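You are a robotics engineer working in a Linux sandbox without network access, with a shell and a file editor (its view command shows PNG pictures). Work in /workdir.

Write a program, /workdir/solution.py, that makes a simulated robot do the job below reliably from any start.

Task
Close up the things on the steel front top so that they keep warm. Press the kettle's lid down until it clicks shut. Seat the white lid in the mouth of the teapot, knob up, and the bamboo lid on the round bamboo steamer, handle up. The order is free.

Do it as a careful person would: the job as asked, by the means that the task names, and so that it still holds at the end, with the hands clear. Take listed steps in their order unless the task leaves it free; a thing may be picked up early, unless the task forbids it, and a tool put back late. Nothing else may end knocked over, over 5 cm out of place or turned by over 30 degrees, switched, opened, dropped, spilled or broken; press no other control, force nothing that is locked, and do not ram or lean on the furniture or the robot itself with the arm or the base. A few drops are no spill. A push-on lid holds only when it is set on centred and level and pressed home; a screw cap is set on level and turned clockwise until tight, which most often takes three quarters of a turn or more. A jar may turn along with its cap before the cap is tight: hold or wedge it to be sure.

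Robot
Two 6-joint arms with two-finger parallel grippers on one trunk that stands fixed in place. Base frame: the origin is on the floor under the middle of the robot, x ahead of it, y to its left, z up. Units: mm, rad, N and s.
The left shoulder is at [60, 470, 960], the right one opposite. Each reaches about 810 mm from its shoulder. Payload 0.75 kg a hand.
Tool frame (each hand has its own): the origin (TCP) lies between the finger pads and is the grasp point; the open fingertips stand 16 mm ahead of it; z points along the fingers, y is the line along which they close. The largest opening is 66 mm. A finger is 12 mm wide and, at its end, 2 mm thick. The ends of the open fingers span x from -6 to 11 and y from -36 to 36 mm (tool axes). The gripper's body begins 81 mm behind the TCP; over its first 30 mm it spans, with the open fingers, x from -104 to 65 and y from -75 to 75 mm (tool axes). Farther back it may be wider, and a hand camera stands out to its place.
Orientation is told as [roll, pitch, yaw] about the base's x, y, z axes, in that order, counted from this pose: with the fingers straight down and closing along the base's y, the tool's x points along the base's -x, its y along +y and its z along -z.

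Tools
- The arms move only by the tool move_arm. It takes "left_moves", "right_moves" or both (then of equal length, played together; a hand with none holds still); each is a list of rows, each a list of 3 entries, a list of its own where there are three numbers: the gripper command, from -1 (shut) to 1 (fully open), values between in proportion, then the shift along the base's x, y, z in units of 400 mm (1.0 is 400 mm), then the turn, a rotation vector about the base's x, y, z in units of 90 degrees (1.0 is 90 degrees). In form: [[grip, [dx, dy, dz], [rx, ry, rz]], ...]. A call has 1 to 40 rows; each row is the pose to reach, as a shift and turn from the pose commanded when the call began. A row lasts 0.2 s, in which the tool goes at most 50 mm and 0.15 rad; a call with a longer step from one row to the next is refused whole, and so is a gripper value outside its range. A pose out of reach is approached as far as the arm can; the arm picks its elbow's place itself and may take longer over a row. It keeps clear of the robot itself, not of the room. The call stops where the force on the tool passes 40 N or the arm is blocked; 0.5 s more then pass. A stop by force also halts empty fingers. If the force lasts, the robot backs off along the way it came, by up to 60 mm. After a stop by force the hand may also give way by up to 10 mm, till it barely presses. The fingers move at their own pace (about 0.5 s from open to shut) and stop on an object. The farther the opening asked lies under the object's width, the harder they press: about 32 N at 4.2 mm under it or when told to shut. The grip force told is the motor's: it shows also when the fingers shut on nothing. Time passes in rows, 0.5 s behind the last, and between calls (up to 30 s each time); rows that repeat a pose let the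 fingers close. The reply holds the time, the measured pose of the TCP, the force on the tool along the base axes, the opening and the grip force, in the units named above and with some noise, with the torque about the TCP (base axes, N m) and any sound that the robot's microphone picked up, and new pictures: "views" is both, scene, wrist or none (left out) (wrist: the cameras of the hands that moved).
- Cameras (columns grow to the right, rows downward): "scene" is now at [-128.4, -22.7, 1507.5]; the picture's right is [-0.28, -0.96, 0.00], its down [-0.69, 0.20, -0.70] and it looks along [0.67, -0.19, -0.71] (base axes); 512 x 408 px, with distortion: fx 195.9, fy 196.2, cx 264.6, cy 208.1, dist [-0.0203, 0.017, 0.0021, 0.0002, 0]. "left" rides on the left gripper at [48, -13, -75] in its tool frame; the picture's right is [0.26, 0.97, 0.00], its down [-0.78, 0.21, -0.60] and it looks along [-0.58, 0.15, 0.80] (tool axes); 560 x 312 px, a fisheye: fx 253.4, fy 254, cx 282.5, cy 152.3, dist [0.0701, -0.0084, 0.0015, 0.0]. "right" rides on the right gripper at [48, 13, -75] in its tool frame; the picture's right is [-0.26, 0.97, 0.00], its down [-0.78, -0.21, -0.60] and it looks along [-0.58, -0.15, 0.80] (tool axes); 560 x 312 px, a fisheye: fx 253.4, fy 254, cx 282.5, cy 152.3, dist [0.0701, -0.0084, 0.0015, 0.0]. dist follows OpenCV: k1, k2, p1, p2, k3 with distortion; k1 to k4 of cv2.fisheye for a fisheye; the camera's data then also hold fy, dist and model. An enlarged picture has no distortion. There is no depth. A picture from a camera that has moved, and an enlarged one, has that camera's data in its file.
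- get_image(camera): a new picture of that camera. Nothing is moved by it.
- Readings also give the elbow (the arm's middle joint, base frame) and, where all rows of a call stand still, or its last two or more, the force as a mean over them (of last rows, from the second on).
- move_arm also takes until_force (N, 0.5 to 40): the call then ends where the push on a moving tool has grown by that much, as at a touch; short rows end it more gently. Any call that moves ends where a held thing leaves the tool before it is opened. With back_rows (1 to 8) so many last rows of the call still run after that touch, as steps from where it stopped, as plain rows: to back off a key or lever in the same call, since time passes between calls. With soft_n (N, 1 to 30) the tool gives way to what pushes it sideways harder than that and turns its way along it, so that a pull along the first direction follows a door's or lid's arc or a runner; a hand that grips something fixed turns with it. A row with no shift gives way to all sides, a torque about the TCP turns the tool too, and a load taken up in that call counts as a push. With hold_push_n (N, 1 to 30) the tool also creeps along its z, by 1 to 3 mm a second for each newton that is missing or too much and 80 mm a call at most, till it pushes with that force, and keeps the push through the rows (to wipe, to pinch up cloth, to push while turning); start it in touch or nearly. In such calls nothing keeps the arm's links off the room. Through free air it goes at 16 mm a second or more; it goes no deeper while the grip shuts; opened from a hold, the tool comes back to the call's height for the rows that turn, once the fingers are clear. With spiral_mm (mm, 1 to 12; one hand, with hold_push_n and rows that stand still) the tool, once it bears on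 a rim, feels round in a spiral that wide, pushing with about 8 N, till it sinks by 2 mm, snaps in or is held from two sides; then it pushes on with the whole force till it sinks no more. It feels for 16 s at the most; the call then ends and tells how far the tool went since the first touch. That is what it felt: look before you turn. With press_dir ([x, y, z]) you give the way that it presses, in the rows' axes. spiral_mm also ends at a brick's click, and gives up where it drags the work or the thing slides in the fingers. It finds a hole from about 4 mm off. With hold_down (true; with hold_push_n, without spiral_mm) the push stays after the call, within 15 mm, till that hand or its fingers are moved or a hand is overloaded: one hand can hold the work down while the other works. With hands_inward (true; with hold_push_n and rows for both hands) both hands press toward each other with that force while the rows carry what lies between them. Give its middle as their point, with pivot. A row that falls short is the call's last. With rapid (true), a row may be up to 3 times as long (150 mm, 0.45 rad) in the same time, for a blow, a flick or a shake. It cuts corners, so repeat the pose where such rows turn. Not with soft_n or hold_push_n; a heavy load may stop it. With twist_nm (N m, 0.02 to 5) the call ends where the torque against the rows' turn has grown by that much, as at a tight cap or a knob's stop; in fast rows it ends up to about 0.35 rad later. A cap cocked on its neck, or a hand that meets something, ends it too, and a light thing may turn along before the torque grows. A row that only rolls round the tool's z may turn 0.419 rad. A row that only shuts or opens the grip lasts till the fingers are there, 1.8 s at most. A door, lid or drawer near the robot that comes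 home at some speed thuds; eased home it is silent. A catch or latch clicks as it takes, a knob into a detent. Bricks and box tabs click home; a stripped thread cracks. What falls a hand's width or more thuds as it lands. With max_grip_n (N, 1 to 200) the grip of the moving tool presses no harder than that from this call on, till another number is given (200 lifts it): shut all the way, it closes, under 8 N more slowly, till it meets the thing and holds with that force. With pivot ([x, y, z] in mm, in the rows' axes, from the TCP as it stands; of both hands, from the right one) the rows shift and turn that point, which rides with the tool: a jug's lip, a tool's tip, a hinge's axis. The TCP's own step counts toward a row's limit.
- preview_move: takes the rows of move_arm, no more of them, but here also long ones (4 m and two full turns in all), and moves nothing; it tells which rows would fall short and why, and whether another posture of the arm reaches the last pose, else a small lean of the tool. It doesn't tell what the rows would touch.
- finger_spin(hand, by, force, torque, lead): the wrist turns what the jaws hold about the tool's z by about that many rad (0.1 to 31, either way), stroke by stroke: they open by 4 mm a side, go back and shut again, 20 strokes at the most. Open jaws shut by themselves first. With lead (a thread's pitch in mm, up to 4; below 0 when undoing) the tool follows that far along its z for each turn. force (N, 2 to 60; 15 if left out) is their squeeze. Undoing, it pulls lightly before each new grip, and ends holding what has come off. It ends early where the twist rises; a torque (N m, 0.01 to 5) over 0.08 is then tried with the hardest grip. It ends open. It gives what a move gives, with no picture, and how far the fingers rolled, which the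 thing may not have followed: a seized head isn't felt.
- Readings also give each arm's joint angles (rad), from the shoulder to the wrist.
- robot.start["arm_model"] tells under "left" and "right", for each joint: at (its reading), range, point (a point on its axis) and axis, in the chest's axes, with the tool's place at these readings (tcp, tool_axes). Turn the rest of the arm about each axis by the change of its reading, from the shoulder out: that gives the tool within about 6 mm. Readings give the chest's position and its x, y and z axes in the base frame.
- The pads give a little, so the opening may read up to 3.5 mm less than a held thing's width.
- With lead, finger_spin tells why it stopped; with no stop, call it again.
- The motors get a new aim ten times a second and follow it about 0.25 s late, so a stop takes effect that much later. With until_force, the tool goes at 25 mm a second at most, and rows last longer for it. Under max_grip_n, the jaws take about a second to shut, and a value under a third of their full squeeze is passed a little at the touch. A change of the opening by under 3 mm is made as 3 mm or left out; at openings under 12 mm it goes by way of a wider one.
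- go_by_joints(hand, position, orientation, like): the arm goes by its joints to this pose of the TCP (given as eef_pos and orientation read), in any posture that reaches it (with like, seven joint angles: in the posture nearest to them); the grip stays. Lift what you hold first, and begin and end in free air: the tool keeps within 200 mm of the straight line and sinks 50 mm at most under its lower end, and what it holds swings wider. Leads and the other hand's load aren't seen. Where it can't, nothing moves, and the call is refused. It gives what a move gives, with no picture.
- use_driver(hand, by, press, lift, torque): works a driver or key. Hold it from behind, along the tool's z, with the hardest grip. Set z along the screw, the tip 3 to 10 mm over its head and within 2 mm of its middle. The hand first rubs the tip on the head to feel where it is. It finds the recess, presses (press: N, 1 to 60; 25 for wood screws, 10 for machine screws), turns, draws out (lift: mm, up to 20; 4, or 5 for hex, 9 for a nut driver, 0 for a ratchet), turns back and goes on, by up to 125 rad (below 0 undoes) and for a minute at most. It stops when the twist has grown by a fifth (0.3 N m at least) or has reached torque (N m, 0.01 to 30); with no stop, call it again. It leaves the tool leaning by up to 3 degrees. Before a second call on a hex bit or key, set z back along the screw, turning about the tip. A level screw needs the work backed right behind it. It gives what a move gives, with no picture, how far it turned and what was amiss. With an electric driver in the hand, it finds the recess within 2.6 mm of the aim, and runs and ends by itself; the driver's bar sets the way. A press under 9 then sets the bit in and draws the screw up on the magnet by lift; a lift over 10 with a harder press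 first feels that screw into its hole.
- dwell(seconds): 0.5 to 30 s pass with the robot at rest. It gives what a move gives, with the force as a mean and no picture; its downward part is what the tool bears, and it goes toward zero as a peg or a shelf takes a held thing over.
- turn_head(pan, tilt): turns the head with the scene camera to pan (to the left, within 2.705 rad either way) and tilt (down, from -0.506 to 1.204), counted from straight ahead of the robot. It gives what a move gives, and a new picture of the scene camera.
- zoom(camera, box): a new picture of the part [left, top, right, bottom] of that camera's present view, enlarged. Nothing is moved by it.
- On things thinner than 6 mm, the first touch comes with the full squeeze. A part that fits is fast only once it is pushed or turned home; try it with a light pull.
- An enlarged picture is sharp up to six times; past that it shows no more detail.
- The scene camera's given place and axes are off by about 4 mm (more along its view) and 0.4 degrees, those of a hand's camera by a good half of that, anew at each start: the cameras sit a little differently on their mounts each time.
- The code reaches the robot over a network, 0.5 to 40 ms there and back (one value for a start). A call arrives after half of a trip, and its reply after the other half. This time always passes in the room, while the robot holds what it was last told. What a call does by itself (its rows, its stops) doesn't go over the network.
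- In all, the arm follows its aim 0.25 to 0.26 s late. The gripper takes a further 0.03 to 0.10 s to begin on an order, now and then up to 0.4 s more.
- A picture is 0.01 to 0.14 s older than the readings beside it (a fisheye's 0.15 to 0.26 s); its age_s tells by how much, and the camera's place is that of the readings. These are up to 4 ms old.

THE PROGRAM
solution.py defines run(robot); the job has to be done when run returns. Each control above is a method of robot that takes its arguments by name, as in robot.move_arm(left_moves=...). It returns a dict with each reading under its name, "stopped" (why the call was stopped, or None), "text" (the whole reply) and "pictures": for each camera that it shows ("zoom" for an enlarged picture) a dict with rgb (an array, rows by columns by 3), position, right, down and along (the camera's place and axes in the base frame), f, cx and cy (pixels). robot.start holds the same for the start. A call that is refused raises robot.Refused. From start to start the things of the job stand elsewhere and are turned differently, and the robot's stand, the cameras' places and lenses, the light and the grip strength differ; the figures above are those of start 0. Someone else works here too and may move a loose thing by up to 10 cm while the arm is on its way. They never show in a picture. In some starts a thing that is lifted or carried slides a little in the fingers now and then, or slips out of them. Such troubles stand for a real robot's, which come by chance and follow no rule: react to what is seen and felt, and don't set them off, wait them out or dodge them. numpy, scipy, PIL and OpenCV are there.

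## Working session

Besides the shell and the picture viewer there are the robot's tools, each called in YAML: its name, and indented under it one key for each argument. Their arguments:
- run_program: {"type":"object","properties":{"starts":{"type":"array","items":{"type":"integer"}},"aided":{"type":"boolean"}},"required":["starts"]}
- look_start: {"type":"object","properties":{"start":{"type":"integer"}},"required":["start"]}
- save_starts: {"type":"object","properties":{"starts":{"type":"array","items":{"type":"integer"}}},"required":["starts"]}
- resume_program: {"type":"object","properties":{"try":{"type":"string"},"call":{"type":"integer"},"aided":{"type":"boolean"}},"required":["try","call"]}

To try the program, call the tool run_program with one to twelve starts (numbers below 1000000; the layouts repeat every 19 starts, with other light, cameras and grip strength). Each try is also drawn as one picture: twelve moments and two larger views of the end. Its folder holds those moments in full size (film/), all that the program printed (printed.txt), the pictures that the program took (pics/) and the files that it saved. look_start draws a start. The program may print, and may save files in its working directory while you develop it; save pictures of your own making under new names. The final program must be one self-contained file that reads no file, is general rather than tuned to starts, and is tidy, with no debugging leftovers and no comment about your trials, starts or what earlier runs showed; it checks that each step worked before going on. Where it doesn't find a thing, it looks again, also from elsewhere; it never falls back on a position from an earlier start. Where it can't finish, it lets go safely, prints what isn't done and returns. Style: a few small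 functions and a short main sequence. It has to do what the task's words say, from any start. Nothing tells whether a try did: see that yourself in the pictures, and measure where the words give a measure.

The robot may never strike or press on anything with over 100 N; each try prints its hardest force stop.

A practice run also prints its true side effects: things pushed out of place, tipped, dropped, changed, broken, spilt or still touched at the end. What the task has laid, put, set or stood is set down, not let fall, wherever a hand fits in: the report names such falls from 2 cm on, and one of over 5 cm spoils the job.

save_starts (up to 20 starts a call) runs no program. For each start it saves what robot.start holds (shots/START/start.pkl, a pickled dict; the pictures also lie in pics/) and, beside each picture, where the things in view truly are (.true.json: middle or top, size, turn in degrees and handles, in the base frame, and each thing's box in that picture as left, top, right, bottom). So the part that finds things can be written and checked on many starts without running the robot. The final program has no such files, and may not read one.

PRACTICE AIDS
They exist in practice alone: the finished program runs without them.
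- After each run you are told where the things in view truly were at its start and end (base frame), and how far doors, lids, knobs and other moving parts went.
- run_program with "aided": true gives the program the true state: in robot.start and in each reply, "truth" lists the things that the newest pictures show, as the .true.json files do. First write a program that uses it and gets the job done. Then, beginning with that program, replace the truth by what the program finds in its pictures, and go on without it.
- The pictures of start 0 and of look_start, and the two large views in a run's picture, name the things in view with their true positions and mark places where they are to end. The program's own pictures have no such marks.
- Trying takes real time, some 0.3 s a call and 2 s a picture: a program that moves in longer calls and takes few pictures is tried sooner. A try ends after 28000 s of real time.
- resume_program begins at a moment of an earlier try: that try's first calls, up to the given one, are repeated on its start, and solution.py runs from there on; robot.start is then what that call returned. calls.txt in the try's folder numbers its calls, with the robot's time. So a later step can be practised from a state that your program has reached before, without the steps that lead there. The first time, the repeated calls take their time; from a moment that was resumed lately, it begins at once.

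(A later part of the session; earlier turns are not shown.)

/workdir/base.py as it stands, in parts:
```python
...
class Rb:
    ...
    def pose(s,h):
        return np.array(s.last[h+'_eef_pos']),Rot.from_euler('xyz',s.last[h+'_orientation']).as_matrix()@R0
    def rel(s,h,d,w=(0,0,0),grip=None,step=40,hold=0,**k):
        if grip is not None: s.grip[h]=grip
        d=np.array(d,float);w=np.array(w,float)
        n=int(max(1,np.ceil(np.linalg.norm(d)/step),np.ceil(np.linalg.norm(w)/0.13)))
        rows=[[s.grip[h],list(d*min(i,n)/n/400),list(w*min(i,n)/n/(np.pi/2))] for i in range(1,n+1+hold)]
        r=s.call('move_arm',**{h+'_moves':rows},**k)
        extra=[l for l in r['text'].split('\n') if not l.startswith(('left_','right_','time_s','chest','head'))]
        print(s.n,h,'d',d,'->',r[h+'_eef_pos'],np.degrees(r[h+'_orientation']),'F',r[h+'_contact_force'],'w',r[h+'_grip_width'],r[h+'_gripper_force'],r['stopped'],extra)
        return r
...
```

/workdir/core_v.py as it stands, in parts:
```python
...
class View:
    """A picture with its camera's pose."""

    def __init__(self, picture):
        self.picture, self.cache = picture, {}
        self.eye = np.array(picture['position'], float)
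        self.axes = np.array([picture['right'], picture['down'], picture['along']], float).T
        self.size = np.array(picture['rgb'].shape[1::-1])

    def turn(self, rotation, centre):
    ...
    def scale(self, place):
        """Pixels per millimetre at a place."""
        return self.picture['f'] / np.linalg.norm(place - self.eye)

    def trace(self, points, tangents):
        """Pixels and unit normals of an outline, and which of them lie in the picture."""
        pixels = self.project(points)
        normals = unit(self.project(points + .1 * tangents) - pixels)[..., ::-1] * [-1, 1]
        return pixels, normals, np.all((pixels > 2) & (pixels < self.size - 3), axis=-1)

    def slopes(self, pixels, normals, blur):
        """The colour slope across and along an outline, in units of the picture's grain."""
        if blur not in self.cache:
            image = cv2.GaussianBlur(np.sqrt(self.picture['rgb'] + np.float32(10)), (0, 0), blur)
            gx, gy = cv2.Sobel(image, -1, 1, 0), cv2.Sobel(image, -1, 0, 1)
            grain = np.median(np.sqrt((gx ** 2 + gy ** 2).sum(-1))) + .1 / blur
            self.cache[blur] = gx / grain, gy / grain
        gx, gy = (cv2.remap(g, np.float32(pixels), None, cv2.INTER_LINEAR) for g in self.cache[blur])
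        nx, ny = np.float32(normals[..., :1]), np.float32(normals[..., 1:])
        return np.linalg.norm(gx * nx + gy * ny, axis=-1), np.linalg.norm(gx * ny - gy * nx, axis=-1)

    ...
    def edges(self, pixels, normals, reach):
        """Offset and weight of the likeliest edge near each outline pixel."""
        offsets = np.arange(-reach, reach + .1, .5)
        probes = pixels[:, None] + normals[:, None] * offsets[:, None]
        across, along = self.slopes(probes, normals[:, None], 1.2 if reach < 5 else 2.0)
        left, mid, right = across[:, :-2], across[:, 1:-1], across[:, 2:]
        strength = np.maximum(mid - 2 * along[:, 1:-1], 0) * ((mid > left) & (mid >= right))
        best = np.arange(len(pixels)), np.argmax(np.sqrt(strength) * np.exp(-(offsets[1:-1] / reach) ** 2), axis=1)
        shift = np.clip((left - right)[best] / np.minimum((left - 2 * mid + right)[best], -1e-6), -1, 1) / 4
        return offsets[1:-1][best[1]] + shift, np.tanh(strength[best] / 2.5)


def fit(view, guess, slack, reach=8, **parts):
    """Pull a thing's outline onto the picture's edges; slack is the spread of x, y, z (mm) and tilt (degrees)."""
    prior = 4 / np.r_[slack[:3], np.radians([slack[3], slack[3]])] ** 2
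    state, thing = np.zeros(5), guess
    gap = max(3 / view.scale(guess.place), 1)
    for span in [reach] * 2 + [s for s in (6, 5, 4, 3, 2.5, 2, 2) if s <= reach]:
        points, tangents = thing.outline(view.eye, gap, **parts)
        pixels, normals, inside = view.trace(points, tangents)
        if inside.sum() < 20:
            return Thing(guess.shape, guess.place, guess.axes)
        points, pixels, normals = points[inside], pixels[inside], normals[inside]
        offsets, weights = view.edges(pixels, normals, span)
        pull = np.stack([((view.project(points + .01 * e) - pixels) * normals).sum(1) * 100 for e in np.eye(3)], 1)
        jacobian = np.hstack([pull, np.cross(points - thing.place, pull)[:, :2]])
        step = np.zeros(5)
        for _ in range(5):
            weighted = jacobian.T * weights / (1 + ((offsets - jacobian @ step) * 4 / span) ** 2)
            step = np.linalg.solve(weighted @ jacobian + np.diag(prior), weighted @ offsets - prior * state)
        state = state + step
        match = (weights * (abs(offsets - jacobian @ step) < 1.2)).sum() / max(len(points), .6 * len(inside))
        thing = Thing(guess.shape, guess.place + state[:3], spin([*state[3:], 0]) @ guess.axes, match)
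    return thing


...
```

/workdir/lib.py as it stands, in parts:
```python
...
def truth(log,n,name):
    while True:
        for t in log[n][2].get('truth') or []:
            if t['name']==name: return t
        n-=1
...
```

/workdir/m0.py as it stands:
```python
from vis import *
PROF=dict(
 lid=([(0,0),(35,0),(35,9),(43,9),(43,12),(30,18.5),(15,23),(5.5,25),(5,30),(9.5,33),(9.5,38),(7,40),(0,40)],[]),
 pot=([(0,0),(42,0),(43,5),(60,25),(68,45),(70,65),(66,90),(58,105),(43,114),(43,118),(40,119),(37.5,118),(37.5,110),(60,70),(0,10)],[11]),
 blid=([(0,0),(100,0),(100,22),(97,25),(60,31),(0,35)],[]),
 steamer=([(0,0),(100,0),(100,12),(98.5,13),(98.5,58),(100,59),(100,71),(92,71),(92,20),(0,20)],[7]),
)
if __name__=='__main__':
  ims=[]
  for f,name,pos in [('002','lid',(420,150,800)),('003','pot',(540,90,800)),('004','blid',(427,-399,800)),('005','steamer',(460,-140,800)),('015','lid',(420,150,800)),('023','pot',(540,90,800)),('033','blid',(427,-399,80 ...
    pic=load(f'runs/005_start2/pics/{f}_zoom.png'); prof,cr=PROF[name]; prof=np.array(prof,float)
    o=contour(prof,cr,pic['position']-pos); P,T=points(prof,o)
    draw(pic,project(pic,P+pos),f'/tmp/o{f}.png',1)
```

```bash
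cd /workdir && mkdir -p old && mv e[1-6].py base.py m0.py old/ && cp core_v.py core_m.py shapes.py old/ && cat > p1.py <<'E'
"""Shut the kettle, then seat the lids of the teapot and the steamer."""
from dataclasses import dataclass

import cv2
import numpy as np
from scipy.spatial.transform import Rotation

TOP = 800.0                       # height of the steel top
UP = np.array([0.0, 0.0, 1.0])
TOOL_DOWN = np.diag([-1.0, 1.0, -1.0])


# ---------------------------------------------------------------- geometry

def spin(vector):
    return Rotation.from_rotvec(vector).as_matrix()


def unit(vectors):
    return vectors / (np.linalg.norm(vectors, axis=-1, keepdims=True) + 1e-12)


def swing(a, b):
    """The rotation vector that takes direction a to direction b."""
    axis = np.cross(a, b)
    return unit(axis) * np.arctan2(np.linalg.norm(axis), a @ b)


def aim(heading, tilt):
    """Tool axes for fingers that lean from straight down by tilt toward heading (degrees)."""
    return Rotation.from_euler('yz', [-tilt, heading], degrees=True).as_matrix() @ TOOL_DOWN


def bearing(vector):
    return np.degrees(np.arctan2(vector[1], vector[0]))


class Shape:
    """A round body given by its (radius, height) profile, with thin parts as wires."""

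    def __init__(self, profile, creases=(), wires=()):
        self.profile, self.creases = np.array(profile, float), creases
        self.wires = [np.array(wire, float) for wire in wires]
        self.radius, self.height = self.profile.max(axis=0)
        section = np.vstack([self.profile, [-5, self.profile[-1, 1]], [-5, self.profile[0, 1]]])
        solid = cv2.fillPoly(np.zeros((1000, 500), np.uint8), [np.int32((section + 10) * 4 + .5)], 1)
        self.solid = cv2.erode(solid, np.ones((5, 5), np.uint8))

    def hides(self, points, eye):
        """Which points the body hides from the eye (all in the body's frame)."""
        rays = points[:, None] + unit(eye - points)[:, None] * np.arange(2, 220, 2.0)[:, None]
        rows = np.clip((rays[..., 2] + 10) * 4 + .5, 0, 999).astype(int)
        cols = np.clip((np.hypot(rays[..., 0], rays[..., 1]) + 10) * 4 + .5, 0, 499).astype(int)
        return self.solid[rows, cols].any(axis=1)

    def rings(self, eye, gap):
        """Points and tangents of the round body's outline and creases."""
        steps = np.diff(self.profile, axis=0)
        normals = unit(steps[:, ::-1] * [1, -1])
        away, toward = np.hypot(*eye[:2]), np.arctan2(eye[1], eye[0])
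        rows = []
        for i, ((r, z), (nr, nz)) in enumerate(zip(self.profile, normals)):
            if i and r:
                angles = np.arange(-np.pi, np.pi, gap / r)
                sight = np.stack([away * np.cos(angles) - r, np.full_like(angles, eye[2] - z)])
                before, after = normals[i - 1:i + 1] @ sight
                seen = (before * after < 0) | ((i in self.creases) & (before > 0))
                rows += [(r, z, a, 0, 0, 1) for a in angles[seen]]
            if nr > 0 and abs(cosine := (r - nz * (eye[2] - z) / nr) / away) < 1:
                count = int(np.linalg.norm(steps[i]) / gap + .7)
                rows += [(*(self.profile[i] + steps[i] * (k + .5) / count), side * np.arccos(cosine), *steps[i], 0)
                         for k in range(count) for side in (1, -1)]
        r, z, angles, dr, dz, around = np.reshape(rows, (-1, 6)).T
        c, s = np.cos(angles + toward), np.sin(angles + toward)
        return np.stack([r * c, r * s, z], 1), np.stack([dr * c - around * s, dr * s + around * c, dz], 1)

    def strands(self, gap):
        """Points and tangents of the wires."""
        rows = [np.r_[a + (b - a) * (k + .5) / count, b - a] for wire in self.wires for a, b in zip(wire, wire[1:])
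                for count in [int(np.linalg.norm(b - a) / gap + 1)] for k in range(count)]
        return np.hsplit(np.reshape(rows, (-1, 6)), 2)


class Thing:
    """A shape with the middle of its foot at place, turned by axes; match tells how well a picture bore it out."""

    def __init__(self, shape, place, axes=np.eye(3), match=0.0):
        self.shape, self.place, self.axes, self.match = shape, np.array(place, float), axes, match

    def at(self, x, y, z):
        return self.place + self.axes @ (x, y, z)

    def local(self, points):
        return (points - self.place) @ self.axes

    def moved(self, shift, turn=(0, 0, 0)):
        return Thing(self.shape, self.place + shift, spin(turn) @ self.axes)

    def outline(self, eye, gap, body=True, wires=False, behind=()):
        """The visible outline as points and tangents in the base frame."""
        parts = [self.shape.rings(self.local(eye), gap)] * body + [self.shape.strands(gap)] * wires
        points, tangents = (np.vstack(part) @ self.axes.T for part in zip(*parts))
        points += self.place
        for other in (self, *behind):
            seen = ~other.shape.hides(other.local(points), other.local(eye))
            points, tangents = points[seen], tangents[seen]
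        return points, unit(tangents)


E
cat > p2.py <<'E'
STRAP = [(-21, 38), (-16, 49), (-13, 51), (13, 51), (16, 49), (21, 38)]
WHITE_LID = Shape([(0, 0), (37.1, 0), (37.1, 7.5), (42, 7.5), (43, 8.5), (42.7, 10.2), (27.6, 17.8), (15, 21.3), (6.8, 23.2), (5, 26.3), (5.2, 29), (9.3, 33), (9.4, 36), (8.2, 38.8), (6.5, 40), (0, 40)])
TEAPOT = Shape([(0, 0), (42.8, 0), (47.5, 5.5), (59.5, 25.2), (68.5, 46), (70, 68.8), (64.8, 90.2), (58.9, 104.4), (43, 115), (42, 118.2), (40.2, 119), (38.5, 117.5), (39.5, 111.8), (60, 70), (0, 10)], creases=[11])
BAMBOO_LID = Shape([(0, 0), (90, 0), (90, 9), (100, 9), (100, 30), (96.3, 31.8), (60, 36), (0, 39)], wires=[[(x, y, z) for x, z in STRAP] for y in (-4, 4)])
STEAMER = Shape([(0, 0), (100, 0), (100, 12), (98.5, 13), (98.5, 58), (100, 59), (100, 70), (99, 71), (92.4, 71), (92, 20), (0, 20)], creases=[8])
FINGERS = Shape([(0, 0), (0, 0)], wires=[[(-18.9, 37.8 * k, -40), (0, 32.6 * k, 15), (10.4, 32.7 * k, 15), (17, 49 * k, -20)] for k in (1, -1)])
KETTLE = Shape([(0, 0), (78, 0), (78, 14), (76, 15), (76, 50), (73, 100), (67, 150), (60, 194), (60, 198), (56, 198), (56, 150), (0, 150)], creases=[3],
               wires=[[(0, -60, 190), (0, -94, 193), (0, -112, 186), (0, -122, 171), (0, -133, 74), (0, -122, 50), (0, -78, 28)],
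                      [(0, -66, 169), (0, -90, 171), (0, -102, 164), (0, -111, 77), (0, -107, 66), (0, -76, 51)]])


E
cat > p3.py <<'E'
# ---------------------------------------------------------------- seeing

class View:
    """A picture with its camera's pose."""

    def __init__(self, picture, offset=0.0):
        self.picture, self.cache = picture, {}
        self.eye = np.array(picture['position'], float) - offset
        self.axes = np.array([picture['right'], picture['down'], picture['along']], float).T
        self.size = np.array(picture['rgb'].shape[1::-1])

    def project(self, points):
        p = self.picture
        fisheye = p.get('model') == 'fisheye'
        x, y, z = np.moveaxis((points - self.eye) @ self.axes, -1, 0)
        r = np.hypot(x, y) + 1e-9
        bent = np.arctan2(r, z) if fisheye else r / np.maximum(z, 1e-3)
        k1, k2, k3 = p.get('dist', np.zeros(3))[:3]
        bent = bent * (1 + k1 * bent ** 2 + k2 * bent ** 4 + k3 * bent ** 6 * fisheye) / r
        return np.stack([p['cx'] + p['f'] * x * bent, p['cy'] + p.get('fy', p['f']) * y * bent], -1)

    def scale(self, place):
        """Pixels per millimetre at a place."""
        return self.picture['f'] / np.linalg.norm(place - self.eye)

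    def box(self, place, half):
        """The part of the picture that reaches half (mm) round a place."""
        middle, size = np.clip(self.project(place), 0, self.size), half * self.scale(place)
        return [int(v) for v in np.r_[np.maximum(middle - size, 0), np.minimum(middle + size, self.size)]]

    def trace(self, points, tangents):
        """Pixels and unit normals of an outline, and which of them lie in the picture."""
        pixels = self.project(points)
        normals = unit(self.project(points + .1 * tangents) - pixels)[..., ::-1] * [-1, 1]
        return pixels, normals, np.all((pixels > 2) & (pixels < self.size - 3), axis=-1)

    def slopes(self, pixels, normals, blur):
        """The colour slope across and along an outline, in units of the picture's grain."""
        if blur not in self.cache:
            image = cv2.GaussianBlur(np.sqrt(self.picture['rgb'] + np.float32(10)), (0, 0), blur)
            gx, gy = cv2.Sobel(image, -1, 1, 0), cv2.Sobel(image, -1, 0, 1)
            grain = np.median(np.sqrt((gx ** 2 + gy ** 2).sum(-1))) + .1 / blur
            self.cache[blur] = gx / grain, gy / grain
        gx, gy = (cv2.remap(g, np.float32(pixels), None, cv2.INTER_LINEAR) for g in self.cache[blur])
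        nx, ny = np.float32(normals[..., :1]), np.float32(normals[..., 1:])
        return np.linalg.norm(gx * nx + gy * ny, axis=-1), np.linalg.norm(gx * ny - gy * nx, axis=-1)

    def support(self, thing, shifts, blur, **parts):
        """How well edges bear out a thing's outline at each shift, from 0 to 1."""
        points, tangents = thing.outline(self.eye, max(thing.shape.radius / 15, 2) if parts.get('body', True) else 2, **parts)
        pixels, normals, inside = self.trace(points + shifts[:, None], tangents)
        if not len(points):
            return np.zeros(len(shifts))
        across, along = self.slopes(pixels, normals, blur)
        votes = np.tanh(np.maximum(across - 2 * along, 0) / 3) * inside
        return votes.sum(-1) / np.maximum(inside.sum(-1), .6 * len(points))

    def edges(self, pixels, normals, reach):
        """Offset and weight of the likeliest edge near each outline pixel."""
        offsets = np.arange(-reach, reach + .1, .5)
        probes = pixels[:, None] + normals[:, None] * offsets[:, None]
        across, along = self.slopes(probes, normals[:, None], 1.2 if reach < 5 else 2.0)
        left, mid, right = across[:, :-2], across[:, 1:-1], across[:, 2:]
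        strength = np.maximum(mid - 2 * along[:, 1:-1], 0) * ((mid > left) & (mid >= right))
        best = np.arange(len(pixels)), np.argmax(np.sqrt(strength) * np.exp(-(offsets[1:-1] / reach) ** 2), axis=1)
        shift = np.clip((left - right)[best] / np.minimum((left - 2 * mid + right)[best], -1e-6), -1, 1) / 4
        return offsets[1:-1][best[1]] + shift, np.tanh(strength[best] / 2.5)


def fit(view, guess, slack, start=np.zeros(3), **parts):
    """Pull a thing's outline onto the picture's edges; slack is the spread of x, y, z (mm) and tilt (degrees)."""
    prior = 4 / np.r_[slack[:3], np.radians([slack[3], slack[3]])] ** 2
    state, thing = np.r_[start, 0, 0], guess.moved(start)
    gap = max(3 / view.scale(guess.place), 1)
    for reach in (8, 8, 6, 5, 4, 3, 2.5, 2, 2):
        points, tangents = thing.outline(view.eye, gap, **parts)
        pixels, normals, inside = view.trace(points, tangents)
        if inside.sum() < 20:
            return guess.moved(0)
        points, pixels, normals = points[inside], pixels[inside], normals[inside]
        offsets, weights = view.edges(pixels, normals, reach)
        pull = np.stack([((view.project(points + .01 * e) - pixels) * normals).sum(1) * 100 for e in np.eye(3)], 1)
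        jacobian = np.hstack([pull, np.cross(points - thing.place, pull)[:, :2]])
        step = np.zeros(5)
        for _ in range(5):
            weighted = jacobian.T * weights / (1 + ((offsets - jacobian @ step) * 4 / reach) ** 2)
            step = np.linalg.solve(weighted @ jacobian + np.diag(prior), weighted @ offsets - prior * state)
        state = state + step
        thing = guess.moved(state[:3], (*state[3:], 0))
        thing.match = (weights * (abs(offsets - jacobian @ step) < 1.2)).sum() / max(len(points), .6 * len(inside))
    return thing


def grid(half, step):
    line = np.arange(-half, half + step / 2, step)
    return np.array([(x, y, 0) for x in line for y in line])


def peaks(places, scores, apart, count):
    chosen = []
    for i in np.argsort(-scores)[:3000]:
        if len(chosen) < count and all(np.linalg.norm(places[i] - other) > apart for other in chosen):
            chosen.append(places[i])
    return chosen


def best(things):
    return max(things, key=lambda thing: thing.match)


def seek(view, guess, half, slack, **parts):
    """Fit a thing that shows within half (mm) of where the guess would."""
    step = half / 14
    shifts = grid(half, step) @ spin(swing(UP, unit(view.eye - guess.place))).T
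    scores = view.support(guess, shifts, 2.0 if step * view.scale(guess.place) < 3.5 else 3.5, **parts)
    found = best(fit(view, guess, slack, start, **parts) for start in peaks(shifts, scores, 2.5 * step, 3))
    SHOW(view, guess, found, parts)  #DBG
    return found


def turned(view, thing):
    """The thing, turned about its own axis so that its wires fit the picture."""
    turns = [thing.moved(0, thing.axes[:, 2] * angle) for angle in np.radians(np.arange(0, 360, 4))]
    scores = [view.support(turn, grid(3, 1.5), 1.2, body=False, wires=True).max() for turn in turns]
    found = turns[np.argmax(scores)]
    found.match = thing.match
    NOTE('turned', round(bearing(found.axes[:, 0])), np.round(max(scores), 2), np.round(np.median(scores), 2))  #DBG
    return found


E
cat > p4.py <<'E'
# ---------------------------------------------------------------- the robot

class Arm:
    """One arm with its hand camera."""

    PLAY = np.array([2.5, 19, 9, 0, 5, 0]) / 1000     # half of each joint's dead band (rad)

    def __init__(self, robot, side):
        self.robot, self.side, self.sign = robot, side, 1 if side == 'left' else -1
        self.shoulder = np.array([60, 470 * self.sign, 960])
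        self.reading, self.opening, self.clicked = robot.start, 66, False
        self.slack = np.zeros(6)                      # where each joint's command lies within its dead band
        fingers = seek(View(robot.start['pictures'][side]), Thing(FINGERS, self.place, self.axes), 7, (5, 5, 5, .05), wires=True)
        self.mount = (fingers.place - self.place) @ self.axes * (fingers.match > .5)    # error of the camera's given place

    def read(self, name):
        return np.array(self.reading[f'{self.side}_{name}'])

    @property
    def place(self):
        return self.read('eef_pos')

    @property
    def axes(self):
        return Rotation.from_euler('xyz', self.read('orientation')).as_matrix() @ TOOL_DOWN

    def jacobian(self):
        """How the tool shifts and turns with each joint."""
        model, columns = self.robot.start['arm_model'][self.side], []
        turn, origin = np.eye(3), np.array(self.robot.start['chest position'])
        for angle, at, point, axis in zip(self.read('joint angles'), model['at'], model['point'], model['axis']):
            if any(axis):
                columns.append(np.r_[np.cross(turn @ axis, self.place - origin - turn @ point), turn @ axis])
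                joint = spin(np.array(axis) * (angle - at))
                turn, origin = turn @ joint, origin + turn @ (point - joint @ point)
        return np.array(columns).T

    def step(self, shift, turn=np.zeros(3), pace=30, rows=1, **options):
        """Shift and turn the tool, adding what the joints' dead bands will swallow. True if nothing stopped it."""
        jacobian, move = self.jacobian(), np.r_[shift, turn]
        wanted = np.linalg.solve(jacobian, move)
        move = move + jacobian @ ((np.sign(wanted) * self.PLAY - self.slack) * np.minimum(abs(wanted) / .003, 1) ** 2)
        count = int(np.clip(np.ceil(max(np.linalg.norm(move[:3]) / pace, np.linalg.norm(move[3:]) / .11)), rows, 40))
        moves = [[self.opening / 33 - 1, (k * move[:3] / 400).tolist(), (k * move[3:] / (np.pi / 2)).tolist()]
                 for k in np.arange(1, count + 1) / count]
        self.reading = self.robot.move_arm(**{f'{self.side}_moves': moves}, **options)
        self.slack = np.clip(self.slack + np.linalg.solve(self.jacobian(), move), -self.PLAY, self.PLAY)
        self.clicked |= 'click' in self.reading['text']
        return not self.reading['stopped']

    def go(self, place, axes, within=30, pace=30):
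        """Bring the tool to a pose. True if nothing stopped it."""
        for _ in range(4):
            turn = Rotation.from_matrix(axes @ self.axes.T).as_rotvec()
            if not self.step(place - self.place, turn * (np.linalg.norm(turn) > .012), pace):
                return False
            if np.linalg.norm((place - self.place) * [1, 1, .5]) < within or 'out of reach' in self.reading['text']:
                break
        return True

    def grip(self, opening):
        self.opening = opening
        self.step(np.zeros(3))

    def park(self):
        """Rise clear of the things and wait at the side, out of the head's view."""
        if self.place[2] < 1080:
            self.go(np.r_[min(self.place[0], 420), self.place[1], 1120], self.axes)
        self.go(np.array([290, 520 * self.sign, 1160]), aim(0, 10))

    def view(self):
        return View(self.robot.get_image(camera=self.side)['pictures'][self.side], self.axes @ self.mount)

    def zoom(self, box):
        return View(self.robot.zoom(camera=self.side, box=box)['pictures']['zoom'], self.axes @ self.mount)


class Head:
    """The scene camera."""

    STANDING = (25, 25, 1, .3)

    def __init__(self, robot):
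        self.robot, self.wide = robot, View(robot.start['pictures']['scene'])

    def zoom(self, thing):
        box = self.wide.box(thing.at(0, 0, thing.shape.height / 2), max(thing.shape.radius, thing.shape.height * .8) * 1.3 + 45)
        return View(self.robot.zoom(camera='scene', box=box)['pictures']['zoom'])

    def spots(self, shape):
        """The likeliest places of a shape on the top."""
        tiles = [np.array([x, y, TOP]) for x in (370, 590) for y in range(-550, 551, 220)]
        shifts = grid(110, 5)
        scores = [self.wide.support(Thing(shape, tile), shifts, .8) for tile in tiles]
        return peaks(np.vstack([tile + shifts for tile in tiles]), np.hstack(scores), 50, 3)

    def find(self, shape, least):
        """Find a shape that stands on the top, looking again with the head turned if need be."""
        for pan in (-.1, .25, -.45):
            self.wide = View(self.robot.turn_head(pan=pan, tilt=.8)['pictures']['scene'])
            views = {self.zoom(Thing(shape, spot)): spot for spot in self.spots(shape)}
            things = {seek(view, Thing(shape, spot), 15, self.STANDING): view for view, spot in views.items()}
            thing = best(things)
            if thing.match > least:
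                return turned(things[thing], thing) if shape.wires else thing
        return None


E
cat > dev.py <<'E'
import pickle, json, time
np.set_printoptions(precision=1,suppress=True,linewidth=160)
DBG=None
NAMES={WHITE_LID:'teapot lid',TEAPOT:'teapot',BAMBOO_LID:'steamer lid',STEAMER:'bamboo steamer',KETTLE:'kettle',FINGERS:'fingers'}
def NOTE(*a):
    if DBG: DBG.f.write('   # '+' '.join(str(x) for x in a)+'\n'); DBG.f.flush()
def desc(t): return f"{t.place} lean {t.axes[:2,2]*57.3} m{t.match:.2f}"
def SHOW(view,guess,found,parts):
    if not DBG: return
    n=view.picture.get('n',0); name=NAMES.get(found.shape,'?')
    NOTE(f'c{n:03d}',name,desc(found),'off guess',found.place-guess.place)
    DBG.fits.append((n,name,view.eye,guess.place,guess.axes,found.place,found.axes,found.match,{k:([(NAMES[t.shape],t.place,t.axes) for t in v] if k=='behind' else v) for k,v in parts.items()}))
    pickle.dump(DBG.fits,open('fits.pkl','wb'))
class Logged:
    def __init__(s,robot):
        global DBG
        s.r=robot; s.start=robot.start; s.Refused=robot.Refused; s.n=0; s.log=[]; s.fits=[]; s.truth={t['name']:t for t in robot.start.get('truth',[])}; s.f=open('moves.txt','w'); DBG=s
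    def __getattr__(s,name):
        def call(**k):
            r=getattr(s.r,name)(**k); s.n+=1; line=f'{s.n} {name[:4]} '
            for t in r.get('truth',[]) or []:
                o=s.truth.get(t['name'],{}); s.truth[t['name']]=t
                if (o.get('centre'),o.get('tilt'))!=(t['centre'],t.get('tilt')): line+=f"[{t['name']} {[int(c) for c in t['centre']]}/{t.get('tilt',t.get('now'))}] "
            s.log.append((s.n,name,k,{a:b for a,b in r.items() if a!='pictures'})); pickle.dump(s.log,open('log.pkl','wb'))
            for c,p in (r.get('pictures') or {}).items():
                p['n']=s.n; cv2.imwrite(f'c{s.n:03d}.png',p['rgb'][:,:,::-1]); json.dump({a:(np.array(b).tolist()) for a,b in p.items() if a!='rgb'},open(f'c{s.n:03d}.json','w'))
            extra=[l[:110] for l in r['text'].split('\n') if not l.startswith(('left_','right_','time_s','chest','head','left joints','right joints','stops so far'))]
            for h in ('left','right'):
                if h+'_moves' in k:
                    row=k[h+'_moves'][-1]
                    line+=f"{h[0].upper()} n{len(k[h+'_moves'])} d{np.array(row[1])*400} -> {np.array(r[h+'_eef_pos'])} {np.degrees(r[h+'_orientation']).round().astype(int)} F{np.array(r[h+'_contact_force']).round().astype(int)} w{r[h+'_grip_width']} "
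            line+=' '.join(f'{a}={b}' if a!='camera' else b for a,b in k.items() if not a.endswith('moves') and a!='box')+f" {extra if (name=='move_arm' and extra) else [e for e in extra if 'heard' in e] or ''}"
            s.f.write(' '.join(line.split())+'\n'); s.f.flush()
            return r
        return call


E
cat > p5.py <<'E'
# ---------------------------------------------------------------- the job

PINCH = np.array([3.5, 0, 7])     # the middle of the fingers' gripping faces, in tool axes
FINGERTIP = np.array([5, 0, 15])
HINGE = np.array([0, -62, 199])   # of the kettle's lid, in the kettle's frame


@dataclass
class Cover:
    """A lid with its vessel; heights count from the foot of each."""
    name: str
    lid: Shape
    vessel: Shape
    handle: float                 # height of the knob or strap
    width: float                  # what the grip reads on it
    seat: float                   # height of the seated lid's foot in the vessel
    push: float                   # force that presses the lid home


TEAPOT_COVER = Cover('teapot', WHITE_LID, TEAPOT, 36, 18, 111.5, 15)
STEAMER_COVER = Cover('steamer', BAMBOO_LID, STEAMER, 50, 7.5, 63, 0)


def shut_kettle(head, arm):
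    """Push the lid over along its arc with shut fingers and press it down beside its knob."""
    for force in (14, 22, 30):
        kettle = head.find(KETTLE, .3)
        if kettle is None:
            return False
        near = -np.sign(kettle.axes[0, 0])
        axes = aim(bearing(-near * kettle.axes[:, 0]), 35)

        def arc(degrees):
            angle = np.radians(degrees)
            return kettle.at(*(HINGE + [30 * near, 80 * np.cos(angle), 80 * np.sin(angle)])) - axes @ FINGERTIP

        arm.opening = 0
        arm.go(arc(115) + [-60, 0, 100], axes)
        if all(arm.go(arc(degrees), axes, 6 if degrees > 90 else 30, 15) for degrees in (115, 80, 50, 25)):
            arm.step(-45 * UP, pace=4, until_force=force)
        arm.step([-40, 0, 100])
        arm.park()
        if arm.clicked:
            return True
    return False


def holds(arm, cover):
    return abs(arm.read('grip_width') - cover.width) < 4


def pick(arm, cover, lid, axes):
    """Close in on the lid's handle by the hand's own camera and grip it. Gives the lid as held, or None."""
    def station(back, up):
        return lid.at(0, 0, cover.handle + up) - axes @ PINCH - back * unit(axes[:, 2] * [1, 1, 0])

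    arm.opening = 66
    arm.go(station(65, 200), axes)
    for back, up, half in ((65, 55, 30), (20, 22, 12)):
        arm.go(station(back, up), axes, 5)
        lid = seek(arm.view(), lid, half, (10, 10, 10, 3), wires=True)
        if lid.match < .35:
            return None
        arm.opening = 45
    arm.go(station(0, 10), axes, 3, 10)
    for _ in range(5):
        arm.go(station(0, 1), axes, 1.5, 5)
        lid = seek(arm.view(), lid, 6, (5, 5, 5, 2), wires=True)
        miss = station(0, 0) - arm.place
        NOTE('miss', miss)  #DBG
        if lid.match > .3 and np.hypot(*miss[:2]) < 2.5 and -3.5 < miss[2] < 1:
            arm.grip(0)
            return lid if holds(arm, cover) else None
    return None


def watch(arm, vessel):
    """Stand off from a vessel so that its rim shows between the open fingers."""
    rim = vessel.at(0, 0, vessel.shape.height)
    axes = aim(bearing(rim - arm.shoulder), 42)
    place = rim - axes @ unit(np.array([-48, 13 * arm.sign, 75])) * (4 * vessel.shape.radius) ** .63 * 6.6
    arm.opening = 66
    arm.go(place + 110 * UP, axes)
    arm.go(place, axes, 8)


def sight(watcher, cover, lid, vessel, box):
    """Fit the lid and the vessel in one enlarged picture."""
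    view = watcher.zoom(box)
    vessel = seek(view, vessel, 3, (3, 3, 3, 1), behind=[lid])
    lid = seek(view, lid, 8, (6, 6, 6, 3), behind=[vessel])
    off = vessel.local(lid.place) - cover.seat * UP
    NOTE('off', off, 'lean', np.degrees(swing(lid.axes[:, 2], vessel.axes[:, 2])))  #DBG
    return lid, vessel, off


def seat(arm, watcher, cover, vessel, axes):
    depth = vessel.shape.height - cover.seat
    above = vessel.at(0, 0, vessel.shape.height + cover.handle) - axes @ PINCH
    arm.go(np.r_[arm.place[:2], above[2] + 35], axes, pace=15)
    arm.go(above + 30 * UP, axes, 8, 15)
    wide = watcher.view()
    lid = Thing(cover.lid, arm.place + axes @ PINCH - cover.handle * UP)
    seen = seek(wide, vessel, 40, (15, 15, 15, 4), behind=[lid])
    lid = seek(wide, lid.moved(seen.place - vessel.place), 25, (12, 12, 12, 4), behind=[seen])
    vessel = seen
    box = wide.box(vessel.at(0, 0, vessel.shape.height - 5), vessel.shape.radius * .85 + 40)
    for gap in (18, 10, 5, 5, 5, 5, 5, 5):
        lid, vessel, off = sight(watcher, cover, lid, vessel, box)
        turn = swing(lid.axes[:, 2], vessel.axes[:, 2])
        if np.hypot(*off[:2]) < 1.2 and off[2] - depth < 8 and np.linalg.norm(turn) < .035:
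            break
        turn = turn * (np.linalg.norm(turn) > .02)
        before = arm.place
        arm.step(vessel.axes @ ((depth + gap) * UP - off) + np.cross(turn, cover.handle * UP), turn, 6)
        lid = lid.moved(arm.place - before - np.cross(turn, cover.handle * UP), turn)
    for extra in (0, 6):
        before = arm.place
        arm.step(vessel.axes @ -off - extra * UP, pace=3)
        lid, vessel, off = sight(watcher, cover, lid.moved(arm.place - before), vessel, box)
    if cover.push:
        arm.step(np.zeros(3), rows=8, hold_push_n=cover.push, press_dir=[0, 0, -1])
        lid, vessel, off = sight(watcher, cover, lid, vessel, box)
    arm.grip(40)
    arm.step(25 * UP - 25 * axes[:, 2], pace=10)
    lid, vessel, off = sight(watcher, cover, lid, vessel, box)


def put_on(head, arm, watcher, cover):
    vessel = head.find(cover.vessel, .4)
    lid = head.find(cover.lid, .4)
    if cover.lid.wires:
        heading, tilt = (bearing(lid.axes[:, 0]) + 55) % 180 - 55, 20
        axes = aim(bearing(vessel.place - arm.shoulder), tilt)
    else:
        heading, hover = -15, vessel.at(0, 0, vessel.shape.height + 70) - arm.shoulder
        tilt = next((t for t in range(30, 55) if np.linalg.norm(hover - 200 * aim(heading, t)[:, 2]) < 555), 55)
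        axes = aim(heading, tilt)
    watch(watcher, vessel)
    lid = pick(arm, cover, lid, aim(heading, tilt))
    if lid is not None:
        arm.step(45 * UP, pace=10)
        seat(arm, watcher, cover, vessel, axes)
    arm.park()
    watcher.park()


def run(robot):
    robot = Logged(robot)  #DBG
    head, left, right = Head(robot), Arm(robot, 'left'), Arm(robot, 'right')
    left.park()
    right.park()
    shut_kettle(head, left)
    put_on(head, left, right, TEAPOT_COVER)
    put_on(head, right, left, STEAMER_COVER)
E
cat > build.sh <<'E'
#!/bin/bash
cd /workdir
if [ "$1" = final ]; then cat p1.py p2.py p3.py p4.py p5.py | grep -v '#DBG' > solution.py; else cat p1.py p2.py p3.py p4.py dev.py p5.py > solution.py; fi
python3 -c "import solution" && wc -l solution.py
E
chmod +x build.sh; ./build.sh
sed -i "s#^exec(open('/workdir/core_v.py.*#[exec(open(f'/workdir/{f}.py').read(),globals()) for f in ('p1','p2','p3','p4','dev','p5')]#; /^def desc/d" lib.py; python3 -c "
from lib import *
print((4*70)**.63*6.6,(4*100)**.63*6.6)"
```

```text
550 solution.py
229.7489288604871 287.634999559015
```

```bash
cd /workdir && python3 - <<'E'
s=open('p5.py').read()
s=s.replace("""    push: float                   # force that presses the lid home
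""","""    push: float                   # force that presses the lid home
    standoff: float               # distance of the watching hand
""").replace("111.5, 15)","111.5, 15, 170)").replace("63, 0)","63, 0, 290)").replace("(4 * vessel.shape.radius) ** .63 * 6.6","cover.standoff").replace("def watch(arm, vessel)","def watch(arm, cover, vessel)").replace("watch(watcher, vessel)","watch(watcher, cover, vessel)")
open('p5.py','w').write(s)
E
./build.sh
```

```text
551 solution.py
```

run_program:
  starts: [2]
  aided: true

```text
start 2: the program ran to its end; ended at 170 s after 123 calls; force stops 0; side effects: none; picture: runs/010_start2/film.png
truly, at the start (base frame, mm): kettle lid middle [511.0, 257.0, 1056.0], turned to 81.8 degrees (shut 0.0, open 82.0); teapot lid middle [420.0, 150.0, 820.0], turned -90.0 degrees; teapot middle [540.0, 94.0, 859.0], turned -90.0 degrees; steamer lid middle [427.0, -399.0, 826.0], turned 85.0 degrees; bamboo steamer middle [460.0, -140.0, 836.0], turned -90.0 degrees
truly, at the end (base frame, mm): kettle lid middle [511.0, 307.0, 999.0], turned to -0.0 degrees (shut 0.0, open 82.0); teapot lid middle [537.0, 88.0, 929.0], turned -89.0 degrees; teapot middle [540.0, 93.0, 859.0], turned -89.0 degrees; steamer lid middle [465.0, -146.0, 889.0], turned 36.0 degrees; bamboo steamer middle [463.0, -143.0, 836.0], turned -90.0 degrees
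truly, parts that move: kettle lid turns from 0 (shut) to 82 (open) degrees: 81.8 at the start, -0 to 81.8 on the way, -0 at the end; kettle switch turns from 0 (shut) to 14 (open) degrees: 0 at the start, 0 to 0 on the way, 0 at the end
```

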